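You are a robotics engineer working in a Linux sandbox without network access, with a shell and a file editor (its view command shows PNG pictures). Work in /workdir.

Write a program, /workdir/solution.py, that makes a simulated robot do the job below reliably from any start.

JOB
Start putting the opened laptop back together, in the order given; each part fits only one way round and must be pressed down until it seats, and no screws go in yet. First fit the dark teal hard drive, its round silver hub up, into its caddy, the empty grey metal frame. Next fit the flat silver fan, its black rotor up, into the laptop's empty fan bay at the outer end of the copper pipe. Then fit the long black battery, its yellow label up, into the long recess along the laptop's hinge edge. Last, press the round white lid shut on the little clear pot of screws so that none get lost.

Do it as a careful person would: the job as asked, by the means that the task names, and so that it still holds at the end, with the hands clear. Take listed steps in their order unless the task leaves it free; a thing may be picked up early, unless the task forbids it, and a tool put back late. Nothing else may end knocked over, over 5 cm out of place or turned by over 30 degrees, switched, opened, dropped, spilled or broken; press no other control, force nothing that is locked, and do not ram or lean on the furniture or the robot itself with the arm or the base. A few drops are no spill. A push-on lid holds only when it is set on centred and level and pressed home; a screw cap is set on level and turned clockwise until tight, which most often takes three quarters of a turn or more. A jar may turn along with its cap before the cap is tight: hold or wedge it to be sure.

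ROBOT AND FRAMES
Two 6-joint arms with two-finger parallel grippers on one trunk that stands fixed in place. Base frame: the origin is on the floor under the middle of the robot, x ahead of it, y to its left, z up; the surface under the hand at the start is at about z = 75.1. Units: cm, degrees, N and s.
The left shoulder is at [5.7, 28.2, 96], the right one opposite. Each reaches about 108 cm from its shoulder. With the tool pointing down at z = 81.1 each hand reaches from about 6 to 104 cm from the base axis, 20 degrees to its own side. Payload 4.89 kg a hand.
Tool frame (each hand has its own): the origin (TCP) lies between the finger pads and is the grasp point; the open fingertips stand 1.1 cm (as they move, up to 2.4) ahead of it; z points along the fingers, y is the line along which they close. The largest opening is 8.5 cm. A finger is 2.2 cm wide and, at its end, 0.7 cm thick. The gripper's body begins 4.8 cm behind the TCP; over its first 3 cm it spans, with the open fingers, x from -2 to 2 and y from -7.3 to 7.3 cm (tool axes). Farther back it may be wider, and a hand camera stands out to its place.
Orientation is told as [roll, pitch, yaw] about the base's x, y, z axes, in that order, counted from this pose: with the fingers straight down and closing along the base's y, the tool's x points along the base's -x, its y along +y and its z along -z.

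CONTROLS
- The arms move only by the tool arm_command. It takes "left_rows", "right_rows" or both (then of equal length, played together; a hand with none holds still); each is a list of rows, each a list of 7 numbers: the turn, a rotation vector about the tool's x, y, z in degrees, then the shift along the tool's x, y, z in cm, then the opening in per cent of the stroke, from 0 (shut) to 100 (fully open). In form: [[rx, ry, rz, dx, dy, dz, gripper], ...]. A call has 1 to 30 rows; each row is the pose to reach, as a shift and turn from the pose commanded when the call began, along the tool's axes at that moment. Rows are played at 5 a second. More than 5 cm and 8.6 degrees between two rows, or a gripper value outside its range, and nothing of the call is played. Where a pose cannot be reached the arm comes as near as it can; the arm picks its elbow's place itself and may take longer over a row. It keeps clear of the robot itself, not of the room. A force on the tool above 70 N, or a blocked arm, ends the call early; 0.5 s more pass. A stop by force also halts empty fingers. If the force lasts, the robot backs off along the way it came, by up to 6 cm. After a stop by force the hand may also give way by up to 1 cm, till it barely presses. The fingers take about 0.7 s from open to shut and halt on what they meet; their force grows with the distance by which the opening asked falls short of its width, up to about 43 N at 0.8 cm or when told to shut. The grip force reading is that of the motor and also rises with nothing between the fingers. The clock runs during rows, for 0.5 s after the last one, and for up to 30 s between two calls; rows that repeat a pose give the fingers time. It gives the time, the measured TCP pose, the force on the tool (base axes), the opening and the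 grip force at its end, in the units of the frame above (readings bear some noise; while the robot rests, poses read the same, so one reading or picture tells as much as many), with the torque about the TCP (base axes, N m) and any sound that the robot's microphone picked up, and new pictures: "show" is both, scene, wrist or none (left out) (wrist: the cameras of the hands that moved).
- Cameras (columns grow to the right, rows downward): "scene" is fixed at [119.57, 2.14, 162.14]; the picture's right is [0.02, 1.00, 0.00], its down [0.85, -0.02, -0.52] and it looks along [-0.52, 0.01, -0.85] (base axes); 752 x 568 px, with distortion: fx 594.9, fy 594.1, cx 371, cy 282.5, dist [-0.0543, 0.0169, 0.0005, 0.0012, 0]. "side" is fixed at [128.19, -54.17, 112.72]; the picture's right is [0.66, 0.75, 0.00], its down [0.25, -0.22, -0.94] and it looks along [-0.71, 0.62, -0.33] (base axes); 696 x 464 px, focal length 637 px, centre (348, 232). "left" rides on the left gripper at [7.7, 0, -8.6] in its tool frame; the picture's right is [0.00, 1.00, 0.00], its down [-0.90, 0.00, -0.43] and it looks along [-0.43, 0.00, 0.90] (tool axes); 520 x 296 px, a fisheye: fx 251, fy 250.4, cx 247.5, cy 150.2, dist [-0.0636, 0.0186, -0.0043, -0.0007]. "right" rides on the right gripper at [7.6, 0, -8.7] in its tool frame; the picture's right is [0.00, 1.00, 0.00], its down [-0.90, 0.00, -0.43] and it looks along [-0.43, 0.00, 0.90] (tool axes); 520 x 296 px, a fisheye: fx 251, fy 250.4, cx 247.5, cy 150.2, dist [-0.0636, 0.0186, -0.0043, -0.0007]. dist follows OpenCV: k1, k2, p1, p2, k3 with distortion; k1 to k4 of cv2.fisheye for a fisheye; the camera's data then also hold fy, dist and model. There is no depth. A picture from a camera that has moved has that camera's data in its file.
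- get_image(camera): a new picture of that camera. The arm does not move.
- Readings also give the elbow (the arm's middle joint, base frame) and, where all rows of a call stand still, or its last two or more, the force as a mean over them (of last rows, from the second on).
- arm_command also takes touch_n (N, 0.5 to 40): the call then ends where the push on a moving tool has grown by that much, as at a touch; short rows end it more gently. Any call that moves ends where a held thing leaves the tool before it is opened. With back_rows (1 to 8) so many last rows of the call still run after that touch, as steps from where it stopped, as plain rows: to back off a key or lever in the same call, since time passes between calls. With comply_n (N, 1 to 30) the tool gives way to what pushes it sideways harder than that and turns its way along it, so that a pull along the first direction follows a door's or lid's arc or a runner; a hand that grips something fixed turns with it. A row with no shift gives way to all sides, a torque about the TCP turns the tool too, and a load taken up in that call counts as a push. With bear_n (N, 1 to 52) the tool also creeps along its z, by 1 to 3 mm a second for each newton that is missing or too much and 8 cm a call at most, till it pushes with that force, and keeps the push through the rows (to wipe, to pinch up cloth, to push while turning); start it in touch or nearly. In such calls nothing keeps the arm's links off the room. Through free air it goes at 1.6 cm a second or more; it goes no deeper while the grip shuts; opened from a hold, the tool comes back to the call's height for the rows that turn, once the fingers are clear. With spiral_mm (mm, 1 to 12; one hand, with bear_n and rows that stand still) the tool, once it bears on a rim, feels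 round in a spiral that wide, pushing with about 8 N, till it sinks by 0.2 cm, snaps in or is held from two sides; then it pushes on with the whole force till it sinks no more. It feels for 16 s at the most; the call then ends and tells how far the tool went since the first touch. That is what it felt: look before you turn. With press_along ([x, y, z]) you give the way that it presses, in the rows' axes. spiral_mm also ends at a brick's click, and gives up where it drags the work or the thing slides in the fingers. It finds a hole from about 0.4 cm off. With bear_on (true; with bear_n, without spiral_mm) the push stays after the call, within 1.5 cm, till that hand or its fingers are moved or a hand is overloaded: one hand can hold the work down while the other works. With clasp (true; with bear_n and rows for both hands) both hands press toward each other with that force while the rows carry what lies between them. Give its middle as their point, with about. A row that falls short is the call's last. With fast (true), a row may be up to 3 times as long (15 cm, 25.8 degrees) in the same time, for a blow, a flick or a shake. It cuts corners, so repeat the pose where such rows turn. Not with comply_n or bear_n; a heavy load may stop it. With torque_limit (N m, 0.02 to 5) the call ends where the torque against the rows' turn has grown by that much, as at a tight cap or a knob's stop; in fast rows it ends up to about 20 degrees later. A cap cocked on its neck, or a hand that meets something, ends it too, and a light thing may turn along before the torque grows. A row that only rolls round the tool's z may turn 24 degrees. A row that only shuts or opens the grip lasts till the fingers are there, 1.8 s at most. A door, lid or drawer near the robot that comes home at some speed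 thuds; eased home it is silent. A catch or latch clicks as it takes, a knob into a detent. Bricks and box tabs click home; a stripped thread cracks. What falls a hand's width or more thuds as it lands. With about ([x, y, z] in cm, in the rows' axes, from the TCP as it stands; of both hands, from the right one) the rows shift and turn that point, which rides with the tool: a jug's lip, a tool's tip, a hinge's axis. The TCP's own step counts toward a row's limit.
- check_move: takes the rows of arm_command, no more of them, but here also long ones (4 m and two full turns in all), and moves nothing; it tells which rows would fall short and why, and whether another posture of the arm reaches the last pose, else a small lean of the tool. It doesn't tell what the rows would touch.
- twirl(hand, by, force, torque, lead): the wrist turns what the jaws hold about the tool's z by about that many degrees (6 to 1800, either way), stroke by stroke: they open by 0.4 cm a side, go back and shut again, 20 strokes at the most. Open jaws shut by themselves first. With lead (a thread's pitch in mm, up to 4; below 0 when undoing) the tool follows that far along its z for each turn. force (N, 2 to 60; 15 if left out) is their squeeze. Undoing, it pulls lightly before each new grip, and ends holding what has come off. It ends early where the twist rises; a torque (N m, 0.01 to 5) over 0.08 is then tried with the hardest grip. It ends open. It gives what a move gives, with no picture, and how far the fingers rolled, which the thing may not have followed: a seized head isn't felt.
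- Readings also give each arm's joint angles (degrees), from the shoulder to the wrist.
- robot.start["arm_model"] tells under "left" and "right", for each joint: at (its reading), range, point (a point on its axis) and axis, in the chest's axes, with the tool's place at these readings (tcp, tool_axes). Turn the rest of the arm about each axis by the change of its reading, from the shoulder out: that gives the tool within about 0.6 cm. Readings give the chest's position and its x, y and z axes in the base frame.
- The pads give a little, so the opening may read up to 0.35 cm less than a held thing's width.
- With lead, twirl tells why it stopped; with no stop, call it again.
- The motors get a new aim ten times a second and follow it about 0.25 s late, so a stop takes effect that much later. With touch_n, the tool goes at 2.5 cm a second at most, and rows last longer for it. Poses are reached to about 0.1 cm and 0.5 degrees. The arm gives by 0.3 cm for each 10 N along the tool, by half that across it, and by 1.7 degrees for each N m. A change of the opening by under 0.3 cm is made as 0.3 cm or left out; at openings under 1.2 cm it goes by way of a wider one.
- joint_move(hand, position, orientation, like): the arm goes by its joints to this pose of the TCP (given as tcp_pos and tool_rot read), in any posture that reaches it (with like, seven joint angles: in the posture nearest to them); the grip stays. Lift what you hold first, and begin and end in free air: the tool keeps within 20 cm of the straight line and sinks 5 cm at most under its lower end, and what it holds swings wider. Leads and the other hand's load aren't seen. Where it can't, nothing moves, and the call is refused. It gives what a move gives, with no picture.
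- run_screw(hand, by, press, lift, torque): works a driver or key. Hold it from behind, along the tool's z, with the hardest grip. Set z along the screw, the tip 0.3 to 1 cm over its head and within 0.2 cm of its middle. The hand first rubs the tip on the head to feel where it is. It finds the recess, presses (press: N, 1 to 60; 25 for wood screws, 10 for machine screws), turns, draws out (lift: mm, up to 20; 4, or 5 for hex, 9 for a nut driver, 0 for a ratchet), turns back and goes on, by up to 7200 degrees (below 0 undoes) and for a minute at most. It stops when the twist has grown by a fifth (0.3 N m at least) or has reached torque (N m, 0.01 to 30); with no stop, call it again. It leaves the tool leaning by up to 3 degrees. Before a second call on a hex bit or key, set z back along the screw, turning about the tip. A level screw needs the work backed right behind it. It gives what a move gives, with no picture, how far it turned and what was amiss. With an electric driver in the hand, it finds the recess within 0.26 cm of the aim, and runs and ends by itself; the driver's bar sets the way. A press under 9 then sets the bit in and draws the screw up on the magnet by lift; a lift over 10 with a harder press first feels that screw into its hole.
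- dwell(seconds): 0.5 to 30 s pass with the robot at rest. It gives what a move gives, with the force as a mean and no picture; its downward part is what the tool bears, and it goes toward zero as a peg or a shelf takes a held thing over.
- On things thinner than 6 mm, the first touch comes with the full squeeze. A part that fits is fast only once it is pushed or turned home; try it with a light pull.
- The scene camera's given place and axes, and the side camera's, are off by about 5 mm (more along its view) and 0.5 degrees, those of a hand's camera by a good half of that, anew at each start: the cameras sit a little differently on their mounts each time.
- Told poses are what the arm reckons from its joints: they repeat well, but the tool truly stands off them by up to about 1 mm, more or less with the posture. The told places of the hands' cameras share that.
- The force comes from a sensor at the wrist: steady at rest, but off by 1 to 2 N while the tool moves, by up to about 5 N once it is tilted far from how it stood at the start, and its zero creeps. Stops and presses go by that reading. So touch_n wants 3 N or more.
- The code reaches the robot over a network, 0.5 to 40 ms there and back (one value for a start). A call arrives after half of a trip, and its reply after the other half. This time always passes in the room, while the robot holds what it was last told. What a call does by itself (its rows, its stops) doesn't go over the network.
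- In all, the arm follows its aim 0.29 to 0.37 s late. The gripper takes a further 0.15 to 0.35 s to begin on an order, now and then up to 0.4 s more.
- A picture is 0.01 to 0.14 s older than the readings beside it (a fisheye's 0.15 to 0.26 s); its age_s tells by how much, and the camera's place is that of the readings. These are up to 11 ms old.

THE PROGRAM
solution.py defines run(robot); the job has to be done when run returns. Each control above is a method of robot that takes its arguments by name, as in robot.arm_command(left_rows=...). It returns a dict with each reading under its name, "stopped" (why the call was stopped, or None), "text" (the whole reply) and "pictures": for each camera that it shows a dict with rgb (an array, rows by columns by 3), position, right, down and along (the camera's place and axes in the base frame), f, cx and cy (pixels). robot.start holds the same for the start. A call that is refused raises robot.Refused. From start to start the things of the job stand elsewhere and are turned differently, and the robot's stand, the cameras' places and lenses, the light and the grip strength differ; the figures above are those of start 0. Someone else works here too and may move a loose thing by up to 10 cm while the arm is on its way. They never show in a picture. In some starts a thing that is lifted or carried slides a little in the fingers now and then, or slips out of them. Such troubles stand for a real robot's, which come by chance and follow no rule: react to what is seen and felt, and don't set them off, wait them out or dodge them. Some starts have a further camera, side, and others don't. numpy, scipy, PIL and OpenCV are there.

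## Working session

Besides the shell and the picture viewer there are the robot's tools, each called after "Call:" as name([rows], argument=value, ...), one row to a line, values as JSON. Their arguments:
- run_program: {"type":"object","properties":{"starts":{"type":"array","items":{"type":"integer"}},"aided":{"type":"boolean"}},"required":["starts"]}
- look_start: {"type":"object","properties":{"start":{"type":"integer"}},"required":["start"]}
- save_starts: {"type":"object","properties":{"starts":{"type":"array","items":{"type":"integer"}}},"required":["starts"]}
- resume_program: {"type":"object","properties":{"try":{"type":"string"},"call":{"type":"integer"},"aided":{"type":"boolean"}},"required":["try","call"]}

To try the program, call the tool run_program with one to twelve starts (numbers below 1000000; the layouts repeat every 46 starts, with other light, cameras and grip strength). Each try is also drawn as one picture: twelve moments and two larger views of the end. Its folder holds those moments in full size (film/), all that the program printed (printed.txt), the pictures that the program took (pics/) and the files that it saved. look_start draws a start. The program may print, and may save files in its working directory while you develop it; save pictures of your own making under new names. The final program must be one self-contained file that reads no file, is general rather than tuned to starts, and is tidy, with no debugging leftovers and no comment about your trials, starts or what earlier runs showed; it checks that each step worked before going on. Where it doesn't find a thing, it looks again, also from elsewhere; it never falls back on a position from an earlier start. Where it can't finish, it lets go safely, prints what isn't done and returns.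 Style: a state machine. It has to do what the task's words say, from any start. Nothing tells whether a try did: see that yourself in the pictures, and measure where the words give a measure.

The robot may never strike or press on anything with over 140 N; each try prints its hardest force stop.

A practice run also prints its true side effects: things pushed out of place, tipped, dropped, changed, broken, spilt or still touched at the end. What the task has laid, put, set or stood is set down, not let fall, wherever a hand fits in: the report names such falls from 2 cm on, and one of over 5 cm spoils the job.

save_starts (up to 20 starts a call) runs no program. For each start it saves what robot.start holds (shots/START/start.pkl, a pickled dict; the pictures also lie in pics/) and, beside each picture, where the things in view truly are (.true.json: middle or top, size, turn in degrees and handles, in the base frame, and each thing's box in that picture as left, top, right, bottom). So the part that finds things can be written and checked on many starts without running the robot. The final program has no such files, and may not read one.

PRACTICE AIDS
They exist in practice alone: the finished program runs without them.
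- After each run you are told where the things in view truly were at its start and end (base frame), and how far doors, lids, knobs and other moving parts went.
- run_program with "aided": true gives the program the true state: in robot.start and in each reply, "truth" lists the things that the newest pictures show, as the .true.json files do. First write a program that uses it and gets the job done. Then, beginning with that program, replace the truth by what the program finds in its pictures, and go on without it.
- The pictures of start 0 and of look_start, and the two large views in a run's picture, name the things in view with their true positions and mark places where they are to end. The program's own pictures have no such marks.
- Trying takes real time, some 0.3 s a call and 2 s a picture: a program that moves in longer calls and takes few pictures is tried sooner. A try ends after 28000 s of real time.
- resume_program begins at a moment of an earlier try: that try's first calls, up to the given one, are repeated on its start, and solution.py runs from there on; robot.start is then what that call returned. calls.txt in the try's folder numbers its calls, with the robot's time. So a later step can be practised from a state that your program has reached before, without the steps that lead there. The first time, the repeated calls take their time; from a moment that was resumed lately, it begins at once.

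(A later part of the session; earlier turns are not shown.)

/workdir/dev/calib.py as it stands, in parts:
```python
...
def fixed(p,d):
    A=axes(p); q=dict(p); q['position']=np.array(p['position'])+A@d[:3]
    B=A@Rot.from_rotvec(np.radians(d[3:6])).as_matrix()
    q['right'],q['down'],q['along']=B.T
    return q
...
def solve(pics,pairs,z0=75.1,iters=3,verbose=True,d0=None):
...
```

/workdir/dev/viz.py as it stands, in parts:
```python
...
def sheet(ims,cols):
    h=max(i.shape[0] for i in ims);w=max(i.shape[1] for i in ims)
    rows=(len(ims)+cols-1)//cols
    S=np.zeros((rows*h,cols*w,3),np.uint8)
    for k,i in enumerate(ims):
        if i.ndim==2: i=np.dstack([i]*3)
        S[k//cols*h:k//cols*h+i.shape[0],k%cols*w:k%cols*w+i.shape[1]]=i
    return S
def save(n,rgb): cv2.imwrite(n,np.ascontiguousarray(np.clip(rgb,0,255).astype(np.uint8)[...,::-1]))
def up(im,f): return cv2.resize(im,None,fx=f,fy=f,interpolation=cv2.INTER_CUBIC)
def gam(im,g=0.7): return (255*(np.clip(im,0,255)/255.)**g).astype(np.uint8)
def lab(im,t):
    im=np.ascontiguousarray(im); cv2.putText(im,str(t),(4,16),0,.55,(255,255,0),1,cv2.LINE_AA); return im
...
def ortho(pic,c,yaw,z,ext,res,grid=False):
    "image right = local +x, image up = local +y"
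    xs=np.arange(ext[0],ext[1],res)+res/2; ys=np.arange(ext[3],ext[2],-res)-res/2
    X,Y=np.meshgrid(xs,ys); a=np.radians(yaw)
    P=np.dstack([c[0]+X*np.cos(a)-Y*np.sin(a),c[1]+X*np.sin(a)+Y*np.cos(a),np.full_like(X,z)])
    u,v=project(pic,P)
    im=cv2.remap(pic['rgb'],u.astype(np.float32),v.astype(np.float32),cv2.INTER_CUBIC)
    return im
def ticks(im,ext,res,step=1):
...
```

View /workdir/tmp/b.png

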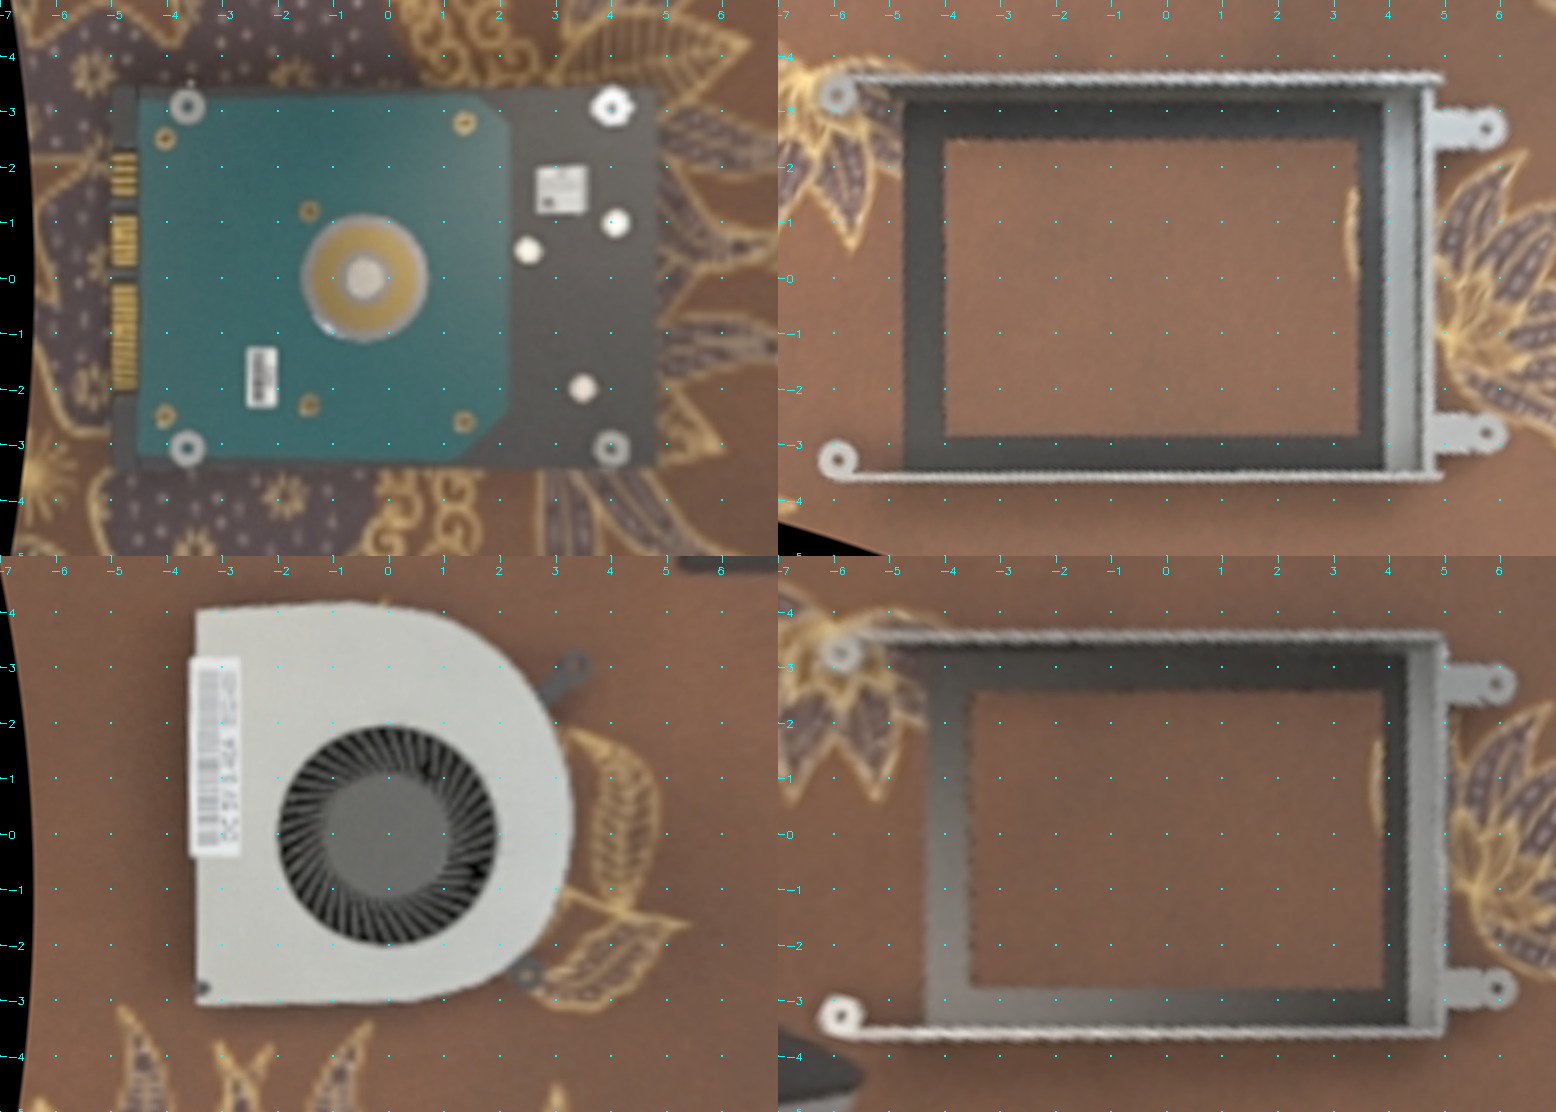

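```bash
cd /workdir; cat > dev/base.py <<'E'
import numpy as np, cv2, pickle, time
from scipy.spatial.transform import Rotation as Rot
DOWN=np.diag([-1.,1.,-1.])
def rpy2R(r): return Rot.from_euler('xyz',r,degrees=True).as_matrix()@DOWN
def rotv(v): return Rot.from_rotvec(v,degrees=True).as_matrix()
def toolR(yaw,tilt=0.):
    return rpy2R([0,0,yaw])@Rot.from_euler('y',tilt,degrees=True).as_matrix()
def wrap(a): return (a+180.)%360.-180.
def split(R):
    z=-R[:,2]; ax=np.cross([0,0,1.],z); n=np.linalg.norm(ax)
    lean=ax/n*np.degrees(np.arctan2(n,z[2])) if n>1e-9 else np.zeros(3)
    M=rotv(-lean)@R@DOWN
    return np.degrees(np.arctan2(M[1,0],M[0,0])),lean
TIPW=[0,1.72,3.04,3.72,4.72,5.92,7.03,7.83,8.53];TIPD=[2.36,2.41,2.32,2.24,2.10,1.89,1.60,1.32,1.06]
def tip(w): return float(np.interp(w,TIPW,TIPD))
class Arm:
    def __init__(s,robot,side):
        s.robot=robot;s.side=side;s.sg=1 if side=='left' else -1;s.upd(robot.start);s.sync();s.grip=min(100.,s.w/8.5*100)
        if s.r[side+'_grasp_force']>5: s.grip=max(0,(s.w-1)/8.5*100)
    def sync(s): s.cp=s.p.copy();s.cR=s.R.copy()
    def upd(s,r):
        s.r=r;s.p=np.array(r[s.side+'_tcp_pos'],float);s.R=rpy2R(r[s.side+'_tool_rot'])
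        s.F=np.array(r[s.side+'_wrist_force']);s.w=r[s.side+'_grip_width'];s.M=np.array(r[s.side+'_moment'])
    def heading(s,p,R):
        W=np.array(p)-24.2*R[:,2]-[6,42*s.sg,96]
        return np.degrees(np.arctan2(W[1],W[0])+s.sg*np.arcsin(13.4/np.hypot(*W[:2]))),W
    def reach(s,p,R):
        h,W=s.heading(p,R); n=np.array([-np.sin(np.radians(h)),np.cos(np.radians(h)),0])
        a=np.cross(R[:,2],n);a/=np.linalg.norm(a); J=W-10*a; J-=n*(J@n)
        return np.linalg.norm(J),np.degrees(np.arctan2(np.cross(a,-R[:,0])@-R[:,2],a@-R[:,0]))
    def path(s,p,R,step):
        y0,l0=split(s.cR);y1,l1=split(R);h0=s.heading(s.cp,s.cR)[0];h1=s.heading(p,R)[0]
        y0=h0+wrap(y0-h0);y1=h1+wrap(y1-h1)
        n=int(max(1,np.ceil(np.linalg.norm(p-s.cp)/step),np.ceil((abs(y1-y0)+np.linalg.norm(l1-l0))/8.)))
        return [(s.cp+(p-s.cp)*t,rotv(l0+(l1-l0)*t)@toolR(y0+(y1-y0)*t)) for t in np.arange(1,n+1)/n]
    def play(s,poses,**kw):
        for i in range(0,len(poses),21):
            ch=poses[i:i+21]
            rows=[[*map(float,Rot.from_matrix(s.cR.T@R).as_rotvec(degrees=True)),*map(float,s.cR.T@(p-s.cp)),s.grip] for p,R in ch]
            r=s.robot.arm_command(**{s.side+'_rows':rows},**kw); s.upd(r); s.cp,s.cR=ch[-1]
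            if r['stopped'] or 'bear_n' in kw or np.linalg.norm(s.p-s.cp)>2.5: s.sync()
            if r['stopped']: break
        return r
    def go(s,p=None,R=None,grip=None,step=4.5,hold=0,**kw):
        if grip is not None: s.grip=float(np.clip(grip,0,100))
        if R is None: R=s.cR
        if p is None: p=s.cp
        P=s.path(np.array(p,float),R,step)
        return s.play(P+[P[-1]]*hold,**kw)
    def dwell(s,t=.5): r=s.robot.dwell(seconds=t); s.upd(r); return r
    def st(s,tag=''):
        r=s.r
        known=('left_','right_','chest','time','left joints','right joints')
        extra=[l[:200] for l in r['text'].split('\n') if not l.startswith(known) and 'by as much as was asked' not in l]
        print('%-9s t%.0f'%(tag,r['time']),s.p,np.round(s.p-s.cp,2),r[s.side+'_tool_rot'],'F',s.F,'M',s.M,'w',s.w,r[s.side+'_grasp_force'],'STOP' if r['stopped'] else '',*extra)
def truth(r): return {t['name']:t for t in r.get('truth',[])}
shots=[]
def snap(A,tag,cam=None):
    r=A.robot.get_image(camera=cam or A.side); p=r['pictures'][cam or A.side]
    shots.append(dict(tag=tag,pic=p,p=A.p.copy(),R=A.R.copy(),side=A.side,truth=r.get('truth'),w=A.w))
    pickle.dump(shots,open('shots.pkl','wb'))
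    return r
def view(A,tag,c,h,yaw,tilt=0.,back=5.):
    R=toolR(yaw,tilt)
    u=np.array([np.cos(np.radians(yaw)),np.sin(np.radians(yaw)),0])
    cam=np.array([c[0],c[1],75.1+h])-u*back
    p=cam-R@np.array([7.65,0,-8.6])
    D,j=A.reach(p,R)
    if D>81.3 or abs(j)>172 or p[2]<79.3: print('skip',tag,yaw,tilt,D,j,p); return
    if abs(split(R)[1]).max()>5 or abs(split(A.cR)[1]).max()>5:
        A.go(np.r_[A.cp[:2],max(A.cp[2],84)]);A.go(np.r_[p[:2],max(p[2],84)],R)
    A.go(p,R,hold=5); A.st('%d %s'%(len(shots),tag)); print('     reach',np.round([D,j],1),A.r[A.side+'_joint angles'])
    return snap(A,tag)
E
cat > dev/explore3.py <<'E'
def run(robot):
    L=Arm(robot,'left');Rr=Arm(robot,'right')
    T=truth(robot.start)
    Rr.go([45,-45,100],toolR(0))
    lap=np.array(T['opened laptop']['centre']); d=np.array(T['hard drive']['centre']); b=np.array(T['laptop battery']['centre']); f=d+[12,-2,0]
    for yaw in (0,90,150,-150,-90): view(L,'drive',d,14,yaw,back=6)
    view(L,'drive',d,13,0,tilt=25,back=0)
    view(L,'drive',d,24,0,back=8)
    for yaw in (-90,-140,140,90,0): view(L,'fan',f,13.5,yaw,back=6)
    view(L,'fan',f,7.5,0,tilt=-35,back=12)
    view(L,'fan',f,7.5,90,tilt=-35,back=12)
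    for dy in (-11,0,11): view(L,'bat',b+[0,dy,0],13.5,0,back=5)
    for dy in (11,0,-11): view(L,'bat',b+[0,dy,0],13.5,160,back=5)
    view(L,'batend',b+[0,-14,0],7.5,90,tilt=-35,back=12)
    view(L,'batend',b+[0,14,0],7.5,-90,tilt=-35,back=12)
    for dy in (13,4,-4,-13): view(L,'recess',lap+[-9,dy,0],15,0,back=6)
    for dy in (-13,-4,4,13): view(L,'recess',lap+[-9,dy,0],15,140,back=6)
    for yaw in (160,90,0,-90,-150): view(L,'bay',lap+[-5,11,0],15,yaw,back=5)
    view(L,'recesslow',lap+[-10,8,0],9,90,tilt=-25,back=10)
    view(L,'recesslow',lap+[-10,-8,0],9,-90,tilt=-25,back=10)
    for dy in (-9,9):
        for yaw in (0,90): view(L,'laptop',lap+[4,dy,0],18,yaw,back=6)
    view(L,'laptop',lap,30,0,back=8)
    L.go([50,45,100],toolR(0))
    c=np.array(T['drive caddy']['centre'])
    Rr.go([70,-10,95],toolR(0))
    for yaw in (0,90,150,-140,-90): view(Rr,'caddy',c,14,yaw,back=6)
    view(Rr,'caddy',c,13,-90,tilt=25,back=0)
    view(Rr,'caddy',c,24,0,back=8)
    cy=T['drive caddy']['yaw']
    for k in (0,90,180,270): view(Rr,'caddylow',c,7.5,wrap(cy+k),tilt=-35,back=13)
    for yaw in (-90,0,90,160): view(Rr,'pot',T['screw pot']['centre'],14,yaw,back=5)
    view(Rr,'potlow',T['screw pot']['centre'],7.5,150,tilt=-35,back=13)
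    for yaw in (90,0,-90): view(Rr,'lid',T['screw pot lid']['centre'],13,yaw,back=5)
    view(Rr,'lidlow',T['screw pot lid']['centre'],7.5,90,tilt=-35,back=13)
E
cat dev/base.py dev/explore3.py > solution.py
```

```text
(no output)
```

Call:
run_program(starts=[8], aided=true)

```text
start 8: the program ran to its end; ended at 292 s after 158 calls; force stops 0; side effects: none; picture: runs/007_start8/film.png
truly, at the start (base frame, cm): drive caddy middle [69.7, -18.3, 75.4], turned 105.0 degrees; opened laptop middle [44.6, 13.3, 76.5], turned -89.0 degrees; screw pot middle [55.3, -9.0, 76.1], turned -90.0 degrees; 4 GB memory module middle [50.9, 21.2, 76.6], turned -89.0 degrees; solid state drive middle [70.5, -33.0, 75.4], turned -98.0 degrees; hard drive middle [74.0, 18.0, 75.4], turned 0.0 degrees; laptop battery middle [63.6, 11.4, 75.5], turned -90.0 degrees; screw pot lid middle [52.0, -18.0, 75.4], turned -90.0 degrees; 8 GB memory module middle [77.0, -40.0, 75.2], turned -78.0 degrees; copper heat sink middle [42.3, 24.5, 76.6], turned -89.0 degrees; wireless card middle [41.8, 18.1, 76.7], turned -89.0 degrees; steel parts dish middle [85.0, 33.0, 76.6], turned -90.0 degrees; laptop screen lid middle [44.7, 13.3, 75.3], turned to -0.0 degrees (shut 0.0, open 130.0); laptop charging plug middle [91.5, -28.9, 75.5], turned 0.0 degrees; wireless card screw middle [40.3, 18.0, 76.6], turned -89.0 degrees; toothbrush middle [49.9, -8.3, 75.8], turned 23.0 degrees
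truly, at the end (base frame, cm): drive caddy middle [69.7, -18.3, 75.4], turned 105.0 degrees; opened laptop middle [44.6, 13.3, 76.5], turned -89.0 degrees; screw pot middle [55.3, -9.0, 76.1], turned -90.0 degrees; screw pot lid middle [52.0, -18.0, 75.4], turned -90.0 degrees; toothbrush middle [49.9, -8.3, 75.8], turned 23.0 degrees; solid state drive middle [70.5, -33.0, 75.4], turned -98.0 degrees; copper heat sink middle [42.3, 24.5, 76.6], turned -89.0 degrees; 8 GB memory module middle [77.0, -40.0, 75.2], turned -78.0 degrees; 4 GB memory module middle [50.9, 21.2, 76.6], turned -89.0 degrees; laptop battery middle [63.6, 11.4, 75.5], turned -90.0 degrees; laptop screen lid middle [44.7, 13.3, 75.3], turned to -0.0 degrees (shut 0.0, open 130.0); wireless card middle [41.8, 18.1, 76.7], turned -89.0 degrees; laptop charging plug middle [91.5, -28.9, 75.5], turned 0.0 degrees; hard drive middle [74.0, 18.0, 75.4], turned 0.0 degrees; steel parts dish middle [85.0, 33.0, 76.6], turned -90.0 degrees
truly, parts that move: laptop screen lid turns from 0 (shut) to 130 (open) degrees: -0 at the start, -0 to -0 on the way, -0 at the end; fan rotor turns from 0 (shut) to 360 (open) degrees: 0 at the start, 0 to 0 on the way, 0 at the end
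] [9.0, 30.3, 0.0, 87.0, 117.4, 89.9, 9.3]
44 caddylow t227 [ 70.11 -20.07  79.92] [-0.06 -0.03 -0.02] [0.0, -34.8, 104.8] F [-0.6 -0.8  1.3] M [-0.02 -0.09 -0.01] w 8.52 0.0 
     reach [ 57.5 112.9] [-4.1, 41.0, 0.0, 90.8, 119.0, 57.3, -112.7]
skip caddylow -165.0 -35 74.91181505893675 -176.04070726506595 [ 71.43937114 -17.83393691  79.94315216]
45 caddylow t238 [ 69.25 -16.55  79.91] [ 0.02  0.01 -0.03] [0.0, -35.1, -75.1] F [1.4 3.2 1. ] M [-0.31  0.18 -0.13] w 8.52 0.1 
     reach [ 60.1 -98.8] [22.3, 45.1, 0.0, 85.2, 125.1, 124.8, 99.0]
46 caddylow t245 [ 68.   -18.78  79.92] [ 0.04 -0.01 -0.02] [-0.1, -34.9, 15.1] F [ 2.8 -0.1  1.8] M [-0.01  0.46  0.17] w 8.52 0.1 
     reach [42.5  6.4] [7.2, 37.7, 0.0, 117.4, 189.7, 85.6, -6.5]
47 pot    t252 [ 55.29 -11.65  80.51] [-0.01  0.    0.01] [0.1, 0.1, -89.8] F [0.4 0.4 0.5] M [-0.08  0.06  0.05] w 8.52 0.0 
     reach [  47.1 -108.2] [18.2, 27.8, 0.0, 109.8, 137.6, 89.9, 107.9]
48 pot    t256 [57.96 -8.95 80.51] [0.01 0.05 0.01] [-0.1, 0.2, -0.3] F [-0.1  0.4  0. ] M [-0.06 -0.03  0.02] w 8.52 0.1 
     reach [ 50.8 -19.8] [19.9, 31.5, 0.0, 103.0, 134.3, 90.1, 20.2]
49 pot    t260 [55.33 -6.34 80.46] [ 0.03  0.01 -0.04] [-0.1, -0.1, 89.9] F [0.9 0.3 0. ] M [-0.05  0.13  0.03] w 8.52 0.0 
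     reach [50.1 66.9] [23.1, 30.8, 0.0, 104.5, 135.4, 90.0, -66.8]
50 pot    t264 [52.88 -8.06 80.45] [ 0.07  0.03 -0.05] [-0.2, -0.1, 159.9] F [0.4 0.8 0.3] M [-0.12  0.05  0.04] w 8.52 0.1 
     reach [ 47.  137.5] [22.4, 27.8, 0.0, 109.8, 137.7, 89.8, -137.5]
51 potlow t268 [56.86 -9.91 79.95] [ 0.   -0.01  0.01] [0.0, -35.0, 150.1] F [-1.5  0.4  0.8] M [-0.1  -0.2  -0.01] w 8.52 0.0 
     reach [ 58.2 145.1] [10.4, 39.3, 0.0, 89.2, 100.4, 68.2, -145.2]
52 lid    t274 [ 52.02 -15.38  79.5 ] [ 0.02 -0.03  0.  ] [0.0, 0.0, 89.7] F [0.  0.4 0.8] M [-0.07  0.01  0.05] w 8.52 0.1 
     reach [42.2 74.5] [15.5, 24.3, 0.0, 118.0, 142.3, 90.0, -74.3]
53 lid    t278 [ 54.69 -18.03  79.49] [ 0.04 -0.03 -0.01] [0.1, 0.0, -0.1] F [0.1 0.8 0. ] M [-0.13  0.02  0.04] w 8.52 0.1 
     reach [ 43.3 -12. ] [11.9, 25.4, 0.0, 116.2, 141.6, 89.9, 11.9]
54 lid    t282 [ 51.97 -20.63  79.51] [-0.03  0.02  0.01] [0.3, 0.1, -89.8] F [0.5 0.5 0.5] M [-0.1   0.07  0.04] w 8.52 0.0 
     reach [ 39.7 -99.6] [9.6, 21.8, 0.0, 122.3, 144.4, 90.0, 99.4]
55 lidlow t292 [ 51.96 -19.74  79.97] [-0.04  0.06  0.03] [0.2, -34.9, 89.8] F [ 0.6 -1.2  1.3] M [0.03 0.07 0.11] w 8.52 0.1 
     reach [35.1 97.8] [-6.3, 22.7, 0.0, 129.2, 147.5, 55.4, -97.5]
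```

```bash
cd /workdir; grep -v reach runs/007_start8/printed.txt | cut -c1-70 | awk '{print $1,$2,$3}' | tr '\n' ';'; cat > tmp/t.py <<'E'
import sys; sys.path.insert(0,'dev')
from calib import *
import itertools
S=pickle.load(open('runs/007_start8/shots.pkl','rb'))
P=[s['pic'] for s in S]
ix=lambda t:[i for i,s in enumerate(S) if s['tag']==t]
pl=list(itertools.combinations(ix('fan'),2))+list(itertools.combinations(ix('drive'),2))[::2]+[(12+k,15+k) for k in range(3)]
dl=solve(P,pl)
pr=list(itertools.combinations(ix('caddy')+ix('caddylow'),2))[::2]+list(itertools.combinations(ix('pot'),2))
dr=solve(P,pr)
pickle.dump((dl,dr),open('tmp/cal8.pkl','wb'))
E
python3 tmp/t.py
```

```text
0 drive t5;1 drive t9;2 drive t12;3 drive t23;4 drive t26;skip drive 0;5 drive t31;6 fan t35;7 fan t38;8 fan t47;9 fan t50;10 fan t54;11 fan t59;12 fan t66;13 bat t73;14 bat t75;15 bat t78;16 bat t84;skip bat 160;skip bat 160;17 batend t90;18 batend t101;19 recess t108;20 recess t110;21 recess t112;22 recess t114;skip recess 140;23 recess t120;24 recess t122;25 recess t124;26 bay t127;27 bay t130;28 bay t134;29 bay t138;30 bay t142;31 recesslow t153;32 recesslow t163;33 laptop t169;34 laptop t173;35 laptop t178;36 laptop t182;37 laptop t186;38 caddy t195;39 caddy t199;40 caddy t203;41 caddy t212;42 caddy t216;skip caddy -90;43 caddy t220;44 caddylow t227;skip caddylow -165.0;45 caddylow t238;46 caddylow t245;47 pot t252;48 pot t256;49 pot t260;50 pot t264;51 potlow t268;52 lid t274;53 lid t278;54 lid t282;55 lidlow t292;[-0.031 -0.101  0.165 -0.225 -0.127 -0.041]
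6 7 107 [0.003 0.001] [0.031 0.024]
6 8 59 [ 0.23  -0.462] [0.042 0.082]
6 9 61 [-0.013 -0.604] [0.019 0.046]
6 10 144 [-0.008  0.002] [0.039 0.01 ]
6 11 62 [-0.022  0.007] [0.008 0.01 ]
6 12 61 [-0.011 -0.016] [0.026 0.019]
7 8 95 [ 0.011 -0.033] [0.01  0.045]
7 9 148 [-0.01  -0.019] [0.008 0.027]
7 10 144 [ 0.01  -0.018] [0.017 0.013]
7 11 75 [-0.001 -0.008] [0.007 0.012]
7 12 88 [0.028 0.003] [0.025 0.026]
8 9 93 [-0.234 -0.097] [0.056 0.041]
8 10 138 [-0.006  0.005] [0.016 0.017]
8 11 66 [-0.012 -0.004] [0.009 0.007]
8 12 79 [-0.002 -0.016] [0.037 0.021]
9 10 138 [0.024 0.01 ] [0.027 0.03 ]
9 11 75 [ 0.006 -0.004] [0.007 0.009]
9 12 97 [ 0.033 -0.   ] [0.026 0.009]
10 11 118 [-0.018  0.007] [0.01  0.017]
10 12 86 [-0.013 -0.004] [0.044 0.028]
11 12 54 [0.036 0.006] [0.01  0.008]
0 1 256 [-0.031 -0.013] [0.003 0.007]
0 3 277 [-0.021  0.011] [0.004 0.007]
0 5 387 [-0.024 -0.009] [0.006 0.007]
1 3 243 [0.01  0.022] [0.007 0.008]
1 5 274 [0.008 0.008] [0.008 0.01 ]
2 4 271 [ 0.012 -0.012] [0.01  0.016]
3 4 172 [-0.013 -0.02 ] [0.006 0.007]
4 5 280 [0.008 0.005] [0.009 0.007]
13 16 50 [ 0.043 -0.01 ] [0.005 0.005]
14 17 57 [-0.1    0.024] [0.034 0.044]
[-0.205 -0.093  0.318 -0.065  0.086  0.36 ]
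38 39 174 [-0.011  0.028] [0.009 0.008]
38 41 194 [0.033 0.039] [0.01  0.011]
38 43 248 [0.006 0.044] [0.014 0.022]
38 45 107 [ 0.03  -0.044] [0.01  0.021]
39 40 118 [ 0.039 -0.025] [0.007 0.004]
39 42 152 [ 0.037 -0.021] [0.021 0.007]
39 44 182 [-0.002  0.044] [0.01  0.013]
39 46 143 [0.075 0.001] [0.015 0.011]
40 42 152 [-0.007  0.008] [0.013 0.012]
40 44 102 [-0.047  0.082] [0.017 0.017]
40 46 87 [0.033 0.027] [0.019 0.009]
41 43 231 [-0.029  0.005] [0.014 0.011]
41 45 142 [-0.005 -0.081] [0.015 0.022]
42 43 200 [-0.032  0.032] [0.023 0.009]
42 45 166 [ 0.008 -0.045] [0.021 0.013]
43 44 211 [-0.019  0.043] [0.017 0.017]
43 46 212 [ 0.064 -0.02 ] [0.011 0.021]
44 46 75 [ 0.073 -0.034] [0.016 0.014]
47 48 183 [ 0.005 -0.025] [0.013 0.005]
47 49 193 [ 0.018 -0.04 ] [0.026 0.008]
47 50 135 [ 0.02  -0.024] [0.007 0.007]
48 49 174 [ 0.014 -0.017] [0.014 0.007]
48 50 90 [ 0.024 -0.002] [0.011 0.012]
49 50 145 [0.019 0.019] [0.004 0.007]
```

```bash
cd /workdir; cat >> dev/calib.py <<'E'
def load8():
    S=pickle.load(open('runs/007_start8/shots.pkl','rb')); dl,dr=pickle.load(open('tmp/cal8.pkl','rb'))
    return S,[fixed(s['pic'],dl if s['side']=='left' else dr) for s in S]
FM=np.zeros((296,520),np.uint8); FM[2:182,30:470]=255; FM[182:284,170:325]=255
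def sweep(pics,c,yaw,zs,ext,res,win=3):
    costs=[];tex=[]
    for z in zs:
        I=[];W=[]
        for p in pics:
            im=ortho(p,c,yaw,z,ext,res).astype(np.float32); q=dict(p);q['rgb']=FM
            m=(ortho(q,c,yaw,z,ext,res)>250).astype(np.float32)
            q['rgb']=np.ones((296,520),np.float32)
            xs=np.arange(ext[0],ext[1],res)+res/2; ys=np.arange(ext[3],ext[2],-res)-res/2
            X,Y=np.meshgrid(xs,ys); a=np.radians(yaw)
            d2=(c[0]+X*np.cos(a)-Y*np.sin(a)-p['position'][0])**2+(c[1]+X*np.sin(a)+Y*np.cos(a)-p['position'][1])**2+(z-p['position'][2])**2
            W.append(m*(15**2/d2)**3);I.append(im)
        I=np.array(I);W=np.array(W)[...,None]+1e-6
        L=np.log(I+10); Hh=np.array([l-cv2.GaussianBlur(l,(0,0),0.3/res) for l in L])
        mu=(Hh*W).sum(0)/W.sum(0); var=(((Hh-mu)**2)*W).sum(0)/W.sum(0); en=((Hh**2)*W).sum(0)/W.sum(0)
        costs.append(cv2.GaussianBlur(var.sum(2).astype(np.float32),(0,0),win)/(cv2.GaussianBlur(en.sum(2).astype(np.float32),(0,0),win)+1e-4)); tex.append((I*W).sum(0)/W.sum(0))
    costs=np.array(costs);k=costs.argmin(0);tex=np.array(tex)
    T=np.take_along_axis(tex,k[None,:,:,None],0)[0]
    return np.array(zs)[k],costs.min(0),T
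def hcol(H,C,lo,hi,thr=.5):
    im=cv2.applyColorMap(np.clip((H-lo)/(hi-lo)*255,0,255).astype(np.uint8),cv2.COLORMAP_TURBO)[...,::-1].copy(); im[C>thr]=0
    n=im.shape[1]
    bar=cv2.applyColorMap(np.linspace(0,255,n).astype(np.uint8)[None].repeat(14,0),cv2.COLORMAP_TURBO)[...,::-1]; im[-14:]=bar
    for v in np.arange(np.ceil(lo*5)/5,hi,.2): cv2.putText(im,'%.1f'%v,(int((v-lo)/(hi-lo)*n)-8,im.shape[0]-3),0,.35,(255,255,255),1)
    return im
E
cat > tmp/t.py <<'E'
import sys; sys.path.insert(0,'dev')
from calib import *
S,P=load8()
ext=(-18,18,-4,13.5);res=.04
H,C,T=sweep([P[i] for i in list(range(19,38))],(44.6,13.3),91,np.arange(75.5,77.5,.07),ext,res,win=2.5)
pickle.dump((H,C,T),open('tmp/lap.pkl','wb'))
save('tmp/b.png',np.vstack([ticks(up(gam(T,.6),2),ext,res/2),ticks(up(hcol(H-75.1,C,.4,2.4),2),ext,res/2)]))
E
python3 tmp/t.py
```

```text
(no output)
```

View /workdir/tmp/b.png

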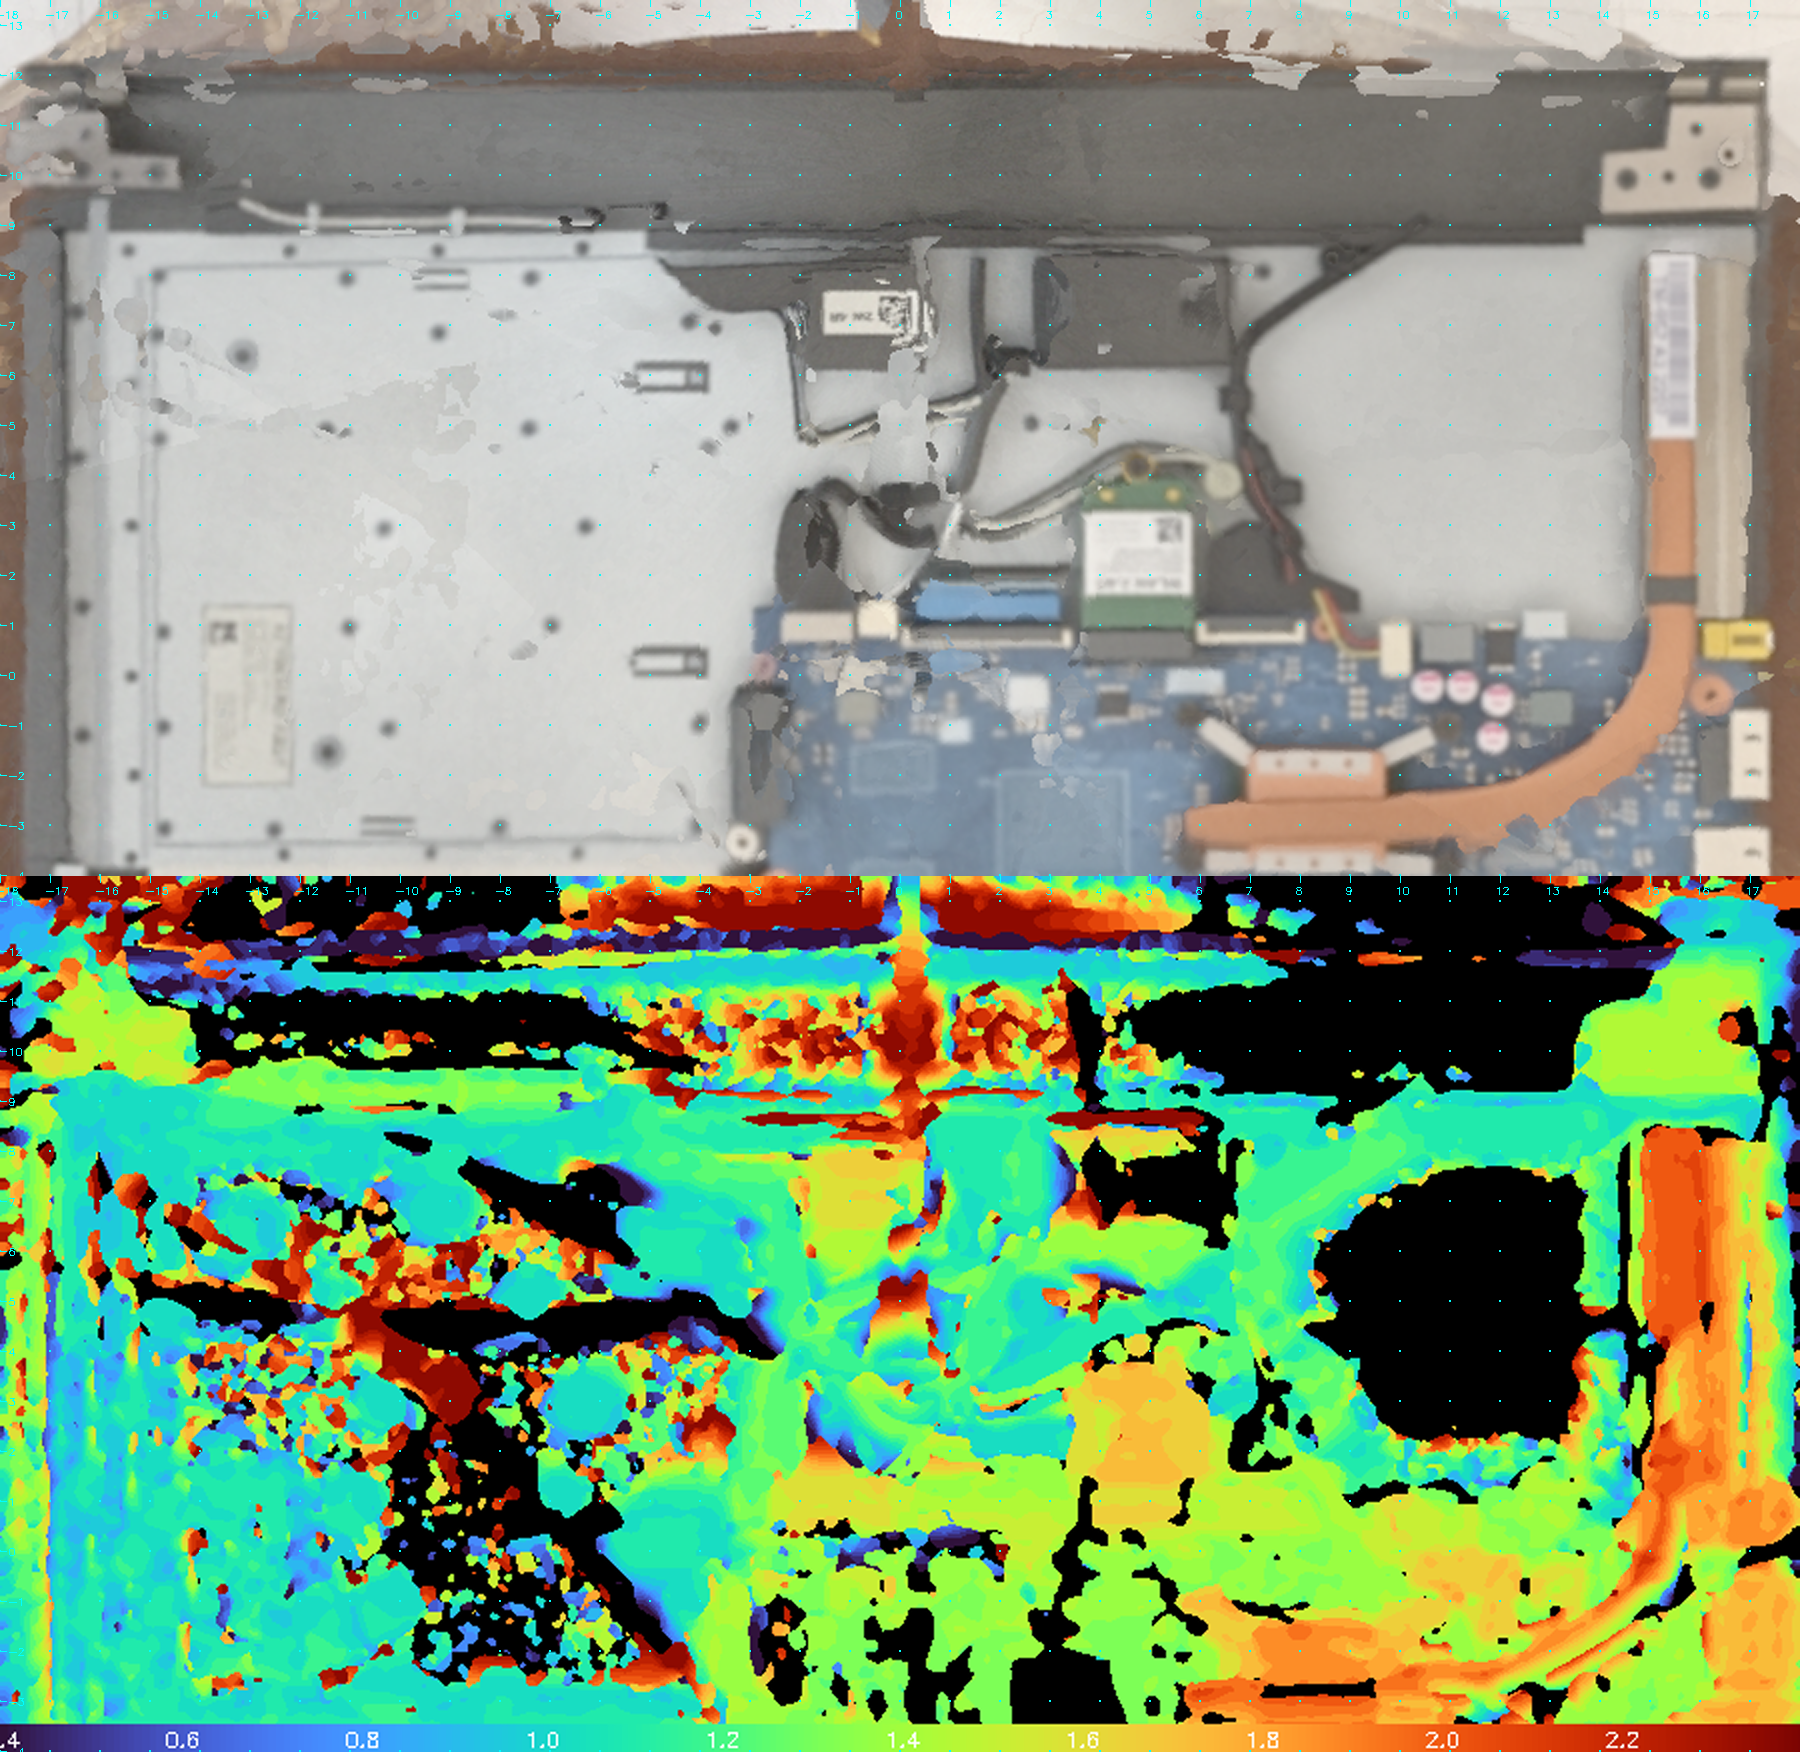

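```bash
cd /workdir; cat > tmp/t.py <<'E'
import sys; sys.path.insert(0,'dev')
from calib import *
S,P=load8()
save('tmp/b.png',sheet([lab(up(gam(P[i]['rgb'][40:215,140:360],.55),3),i) for i in (17,18,31,32,44,45,51,55)],2))
E
python3 tmp/t.py
```

```text
(no output)
```

View /workdir/tmp/b.png

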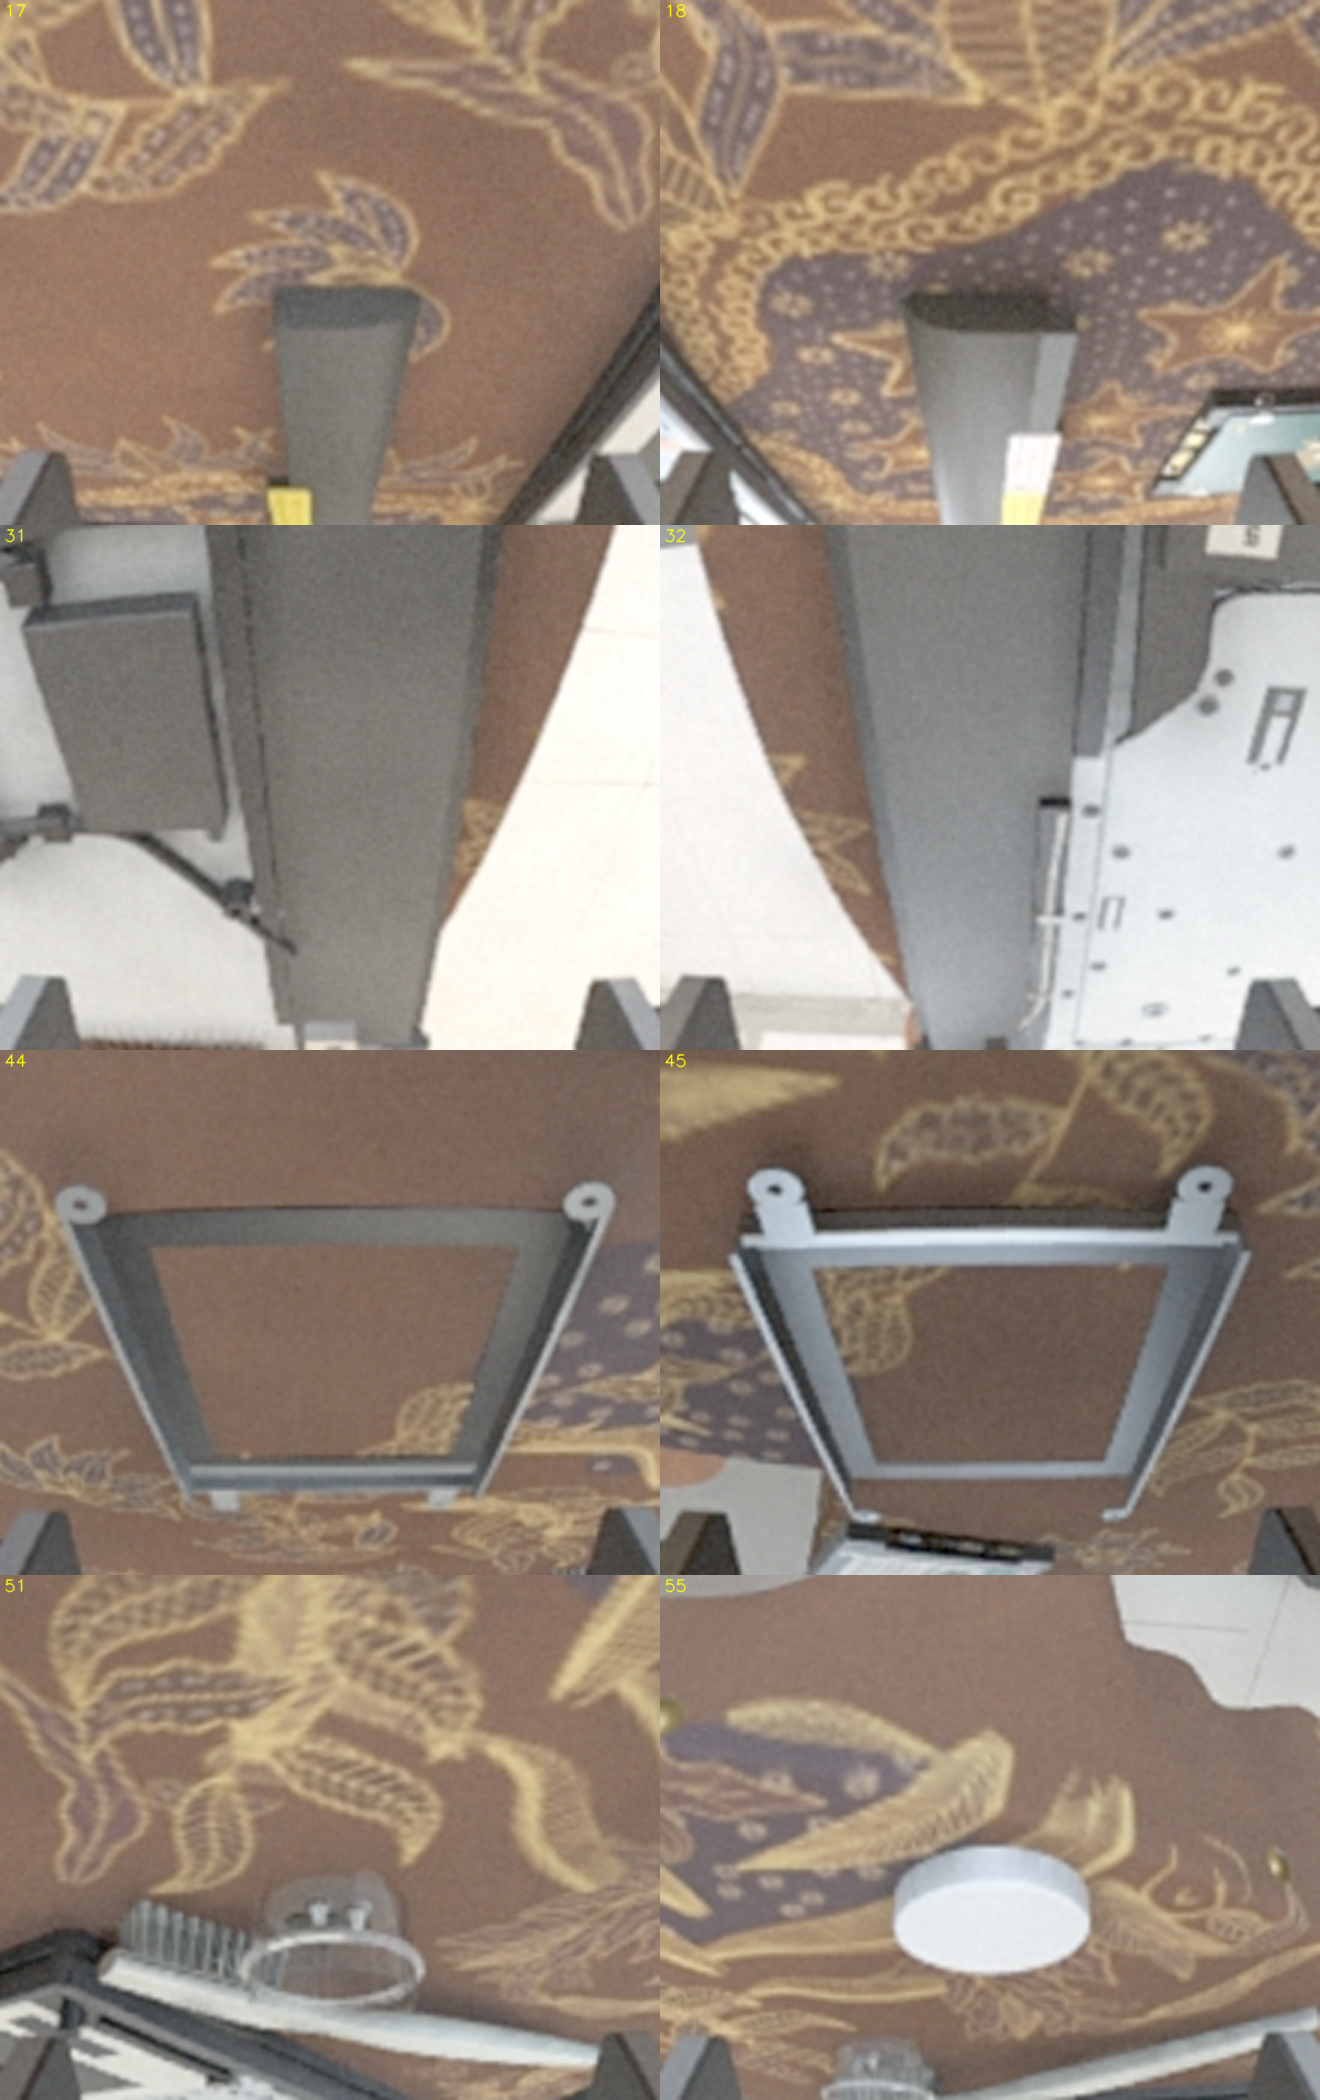

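```bash
cd /workdir; cat > tmp/t.py <<'E'
import sys; sys.path.insert(0,'dev')
from calib import *
S,P=load8()
res=.025
def one(ids,c,yaw,ext,lo=-.1,hi=1.1):
    H,C,T=sweep([P[i] for i in ids],c,yaw,np.arange(75.1+lo,75.1+hi,.05),ext,res,win=3)
    return ticks(gam(T,.65),ext,res),ticks(hcol(H-75.1,C,lo,hi),ext,res)
ext=(-7,7,-4.6,4.6)
a=one(range(0,6),(74,18),0,ext); b=one(range(38,44),(69.7,-18.3),105,ext); c=one(range(6,11),(86,16),-90,(-5,5,-4.6,4.6))
top=np.vstack([np.hstack([a[0],b[0],c[0]]),np.hstack([a[1],b[1],c[1]])])
d=one([0,2,3,4,5,13,14,15,16],(63.6,11.4),90,(-15,15,-2.5,2.5))
p=one(range(47,51),(55.3,-9),0,(-2.5,2.5,-2.5,2.5),0,2.4)
l=one(range(52,55),(52,-18),0,(-2.5,2.5,-2.5,2.5))
bot=np.vstack([np.hstack([d[0],p[0],l[0]]),np.hstack([d[1],p[1],l[1]])])
top=np.pad(top,((0,0),(0,bot.shape[1]-top.shape[1]),(0,0)))
save('tmp/b.png',np.vstack([top,bot]))
E
python3 tmp/t.py
```

```text
(no output)
```

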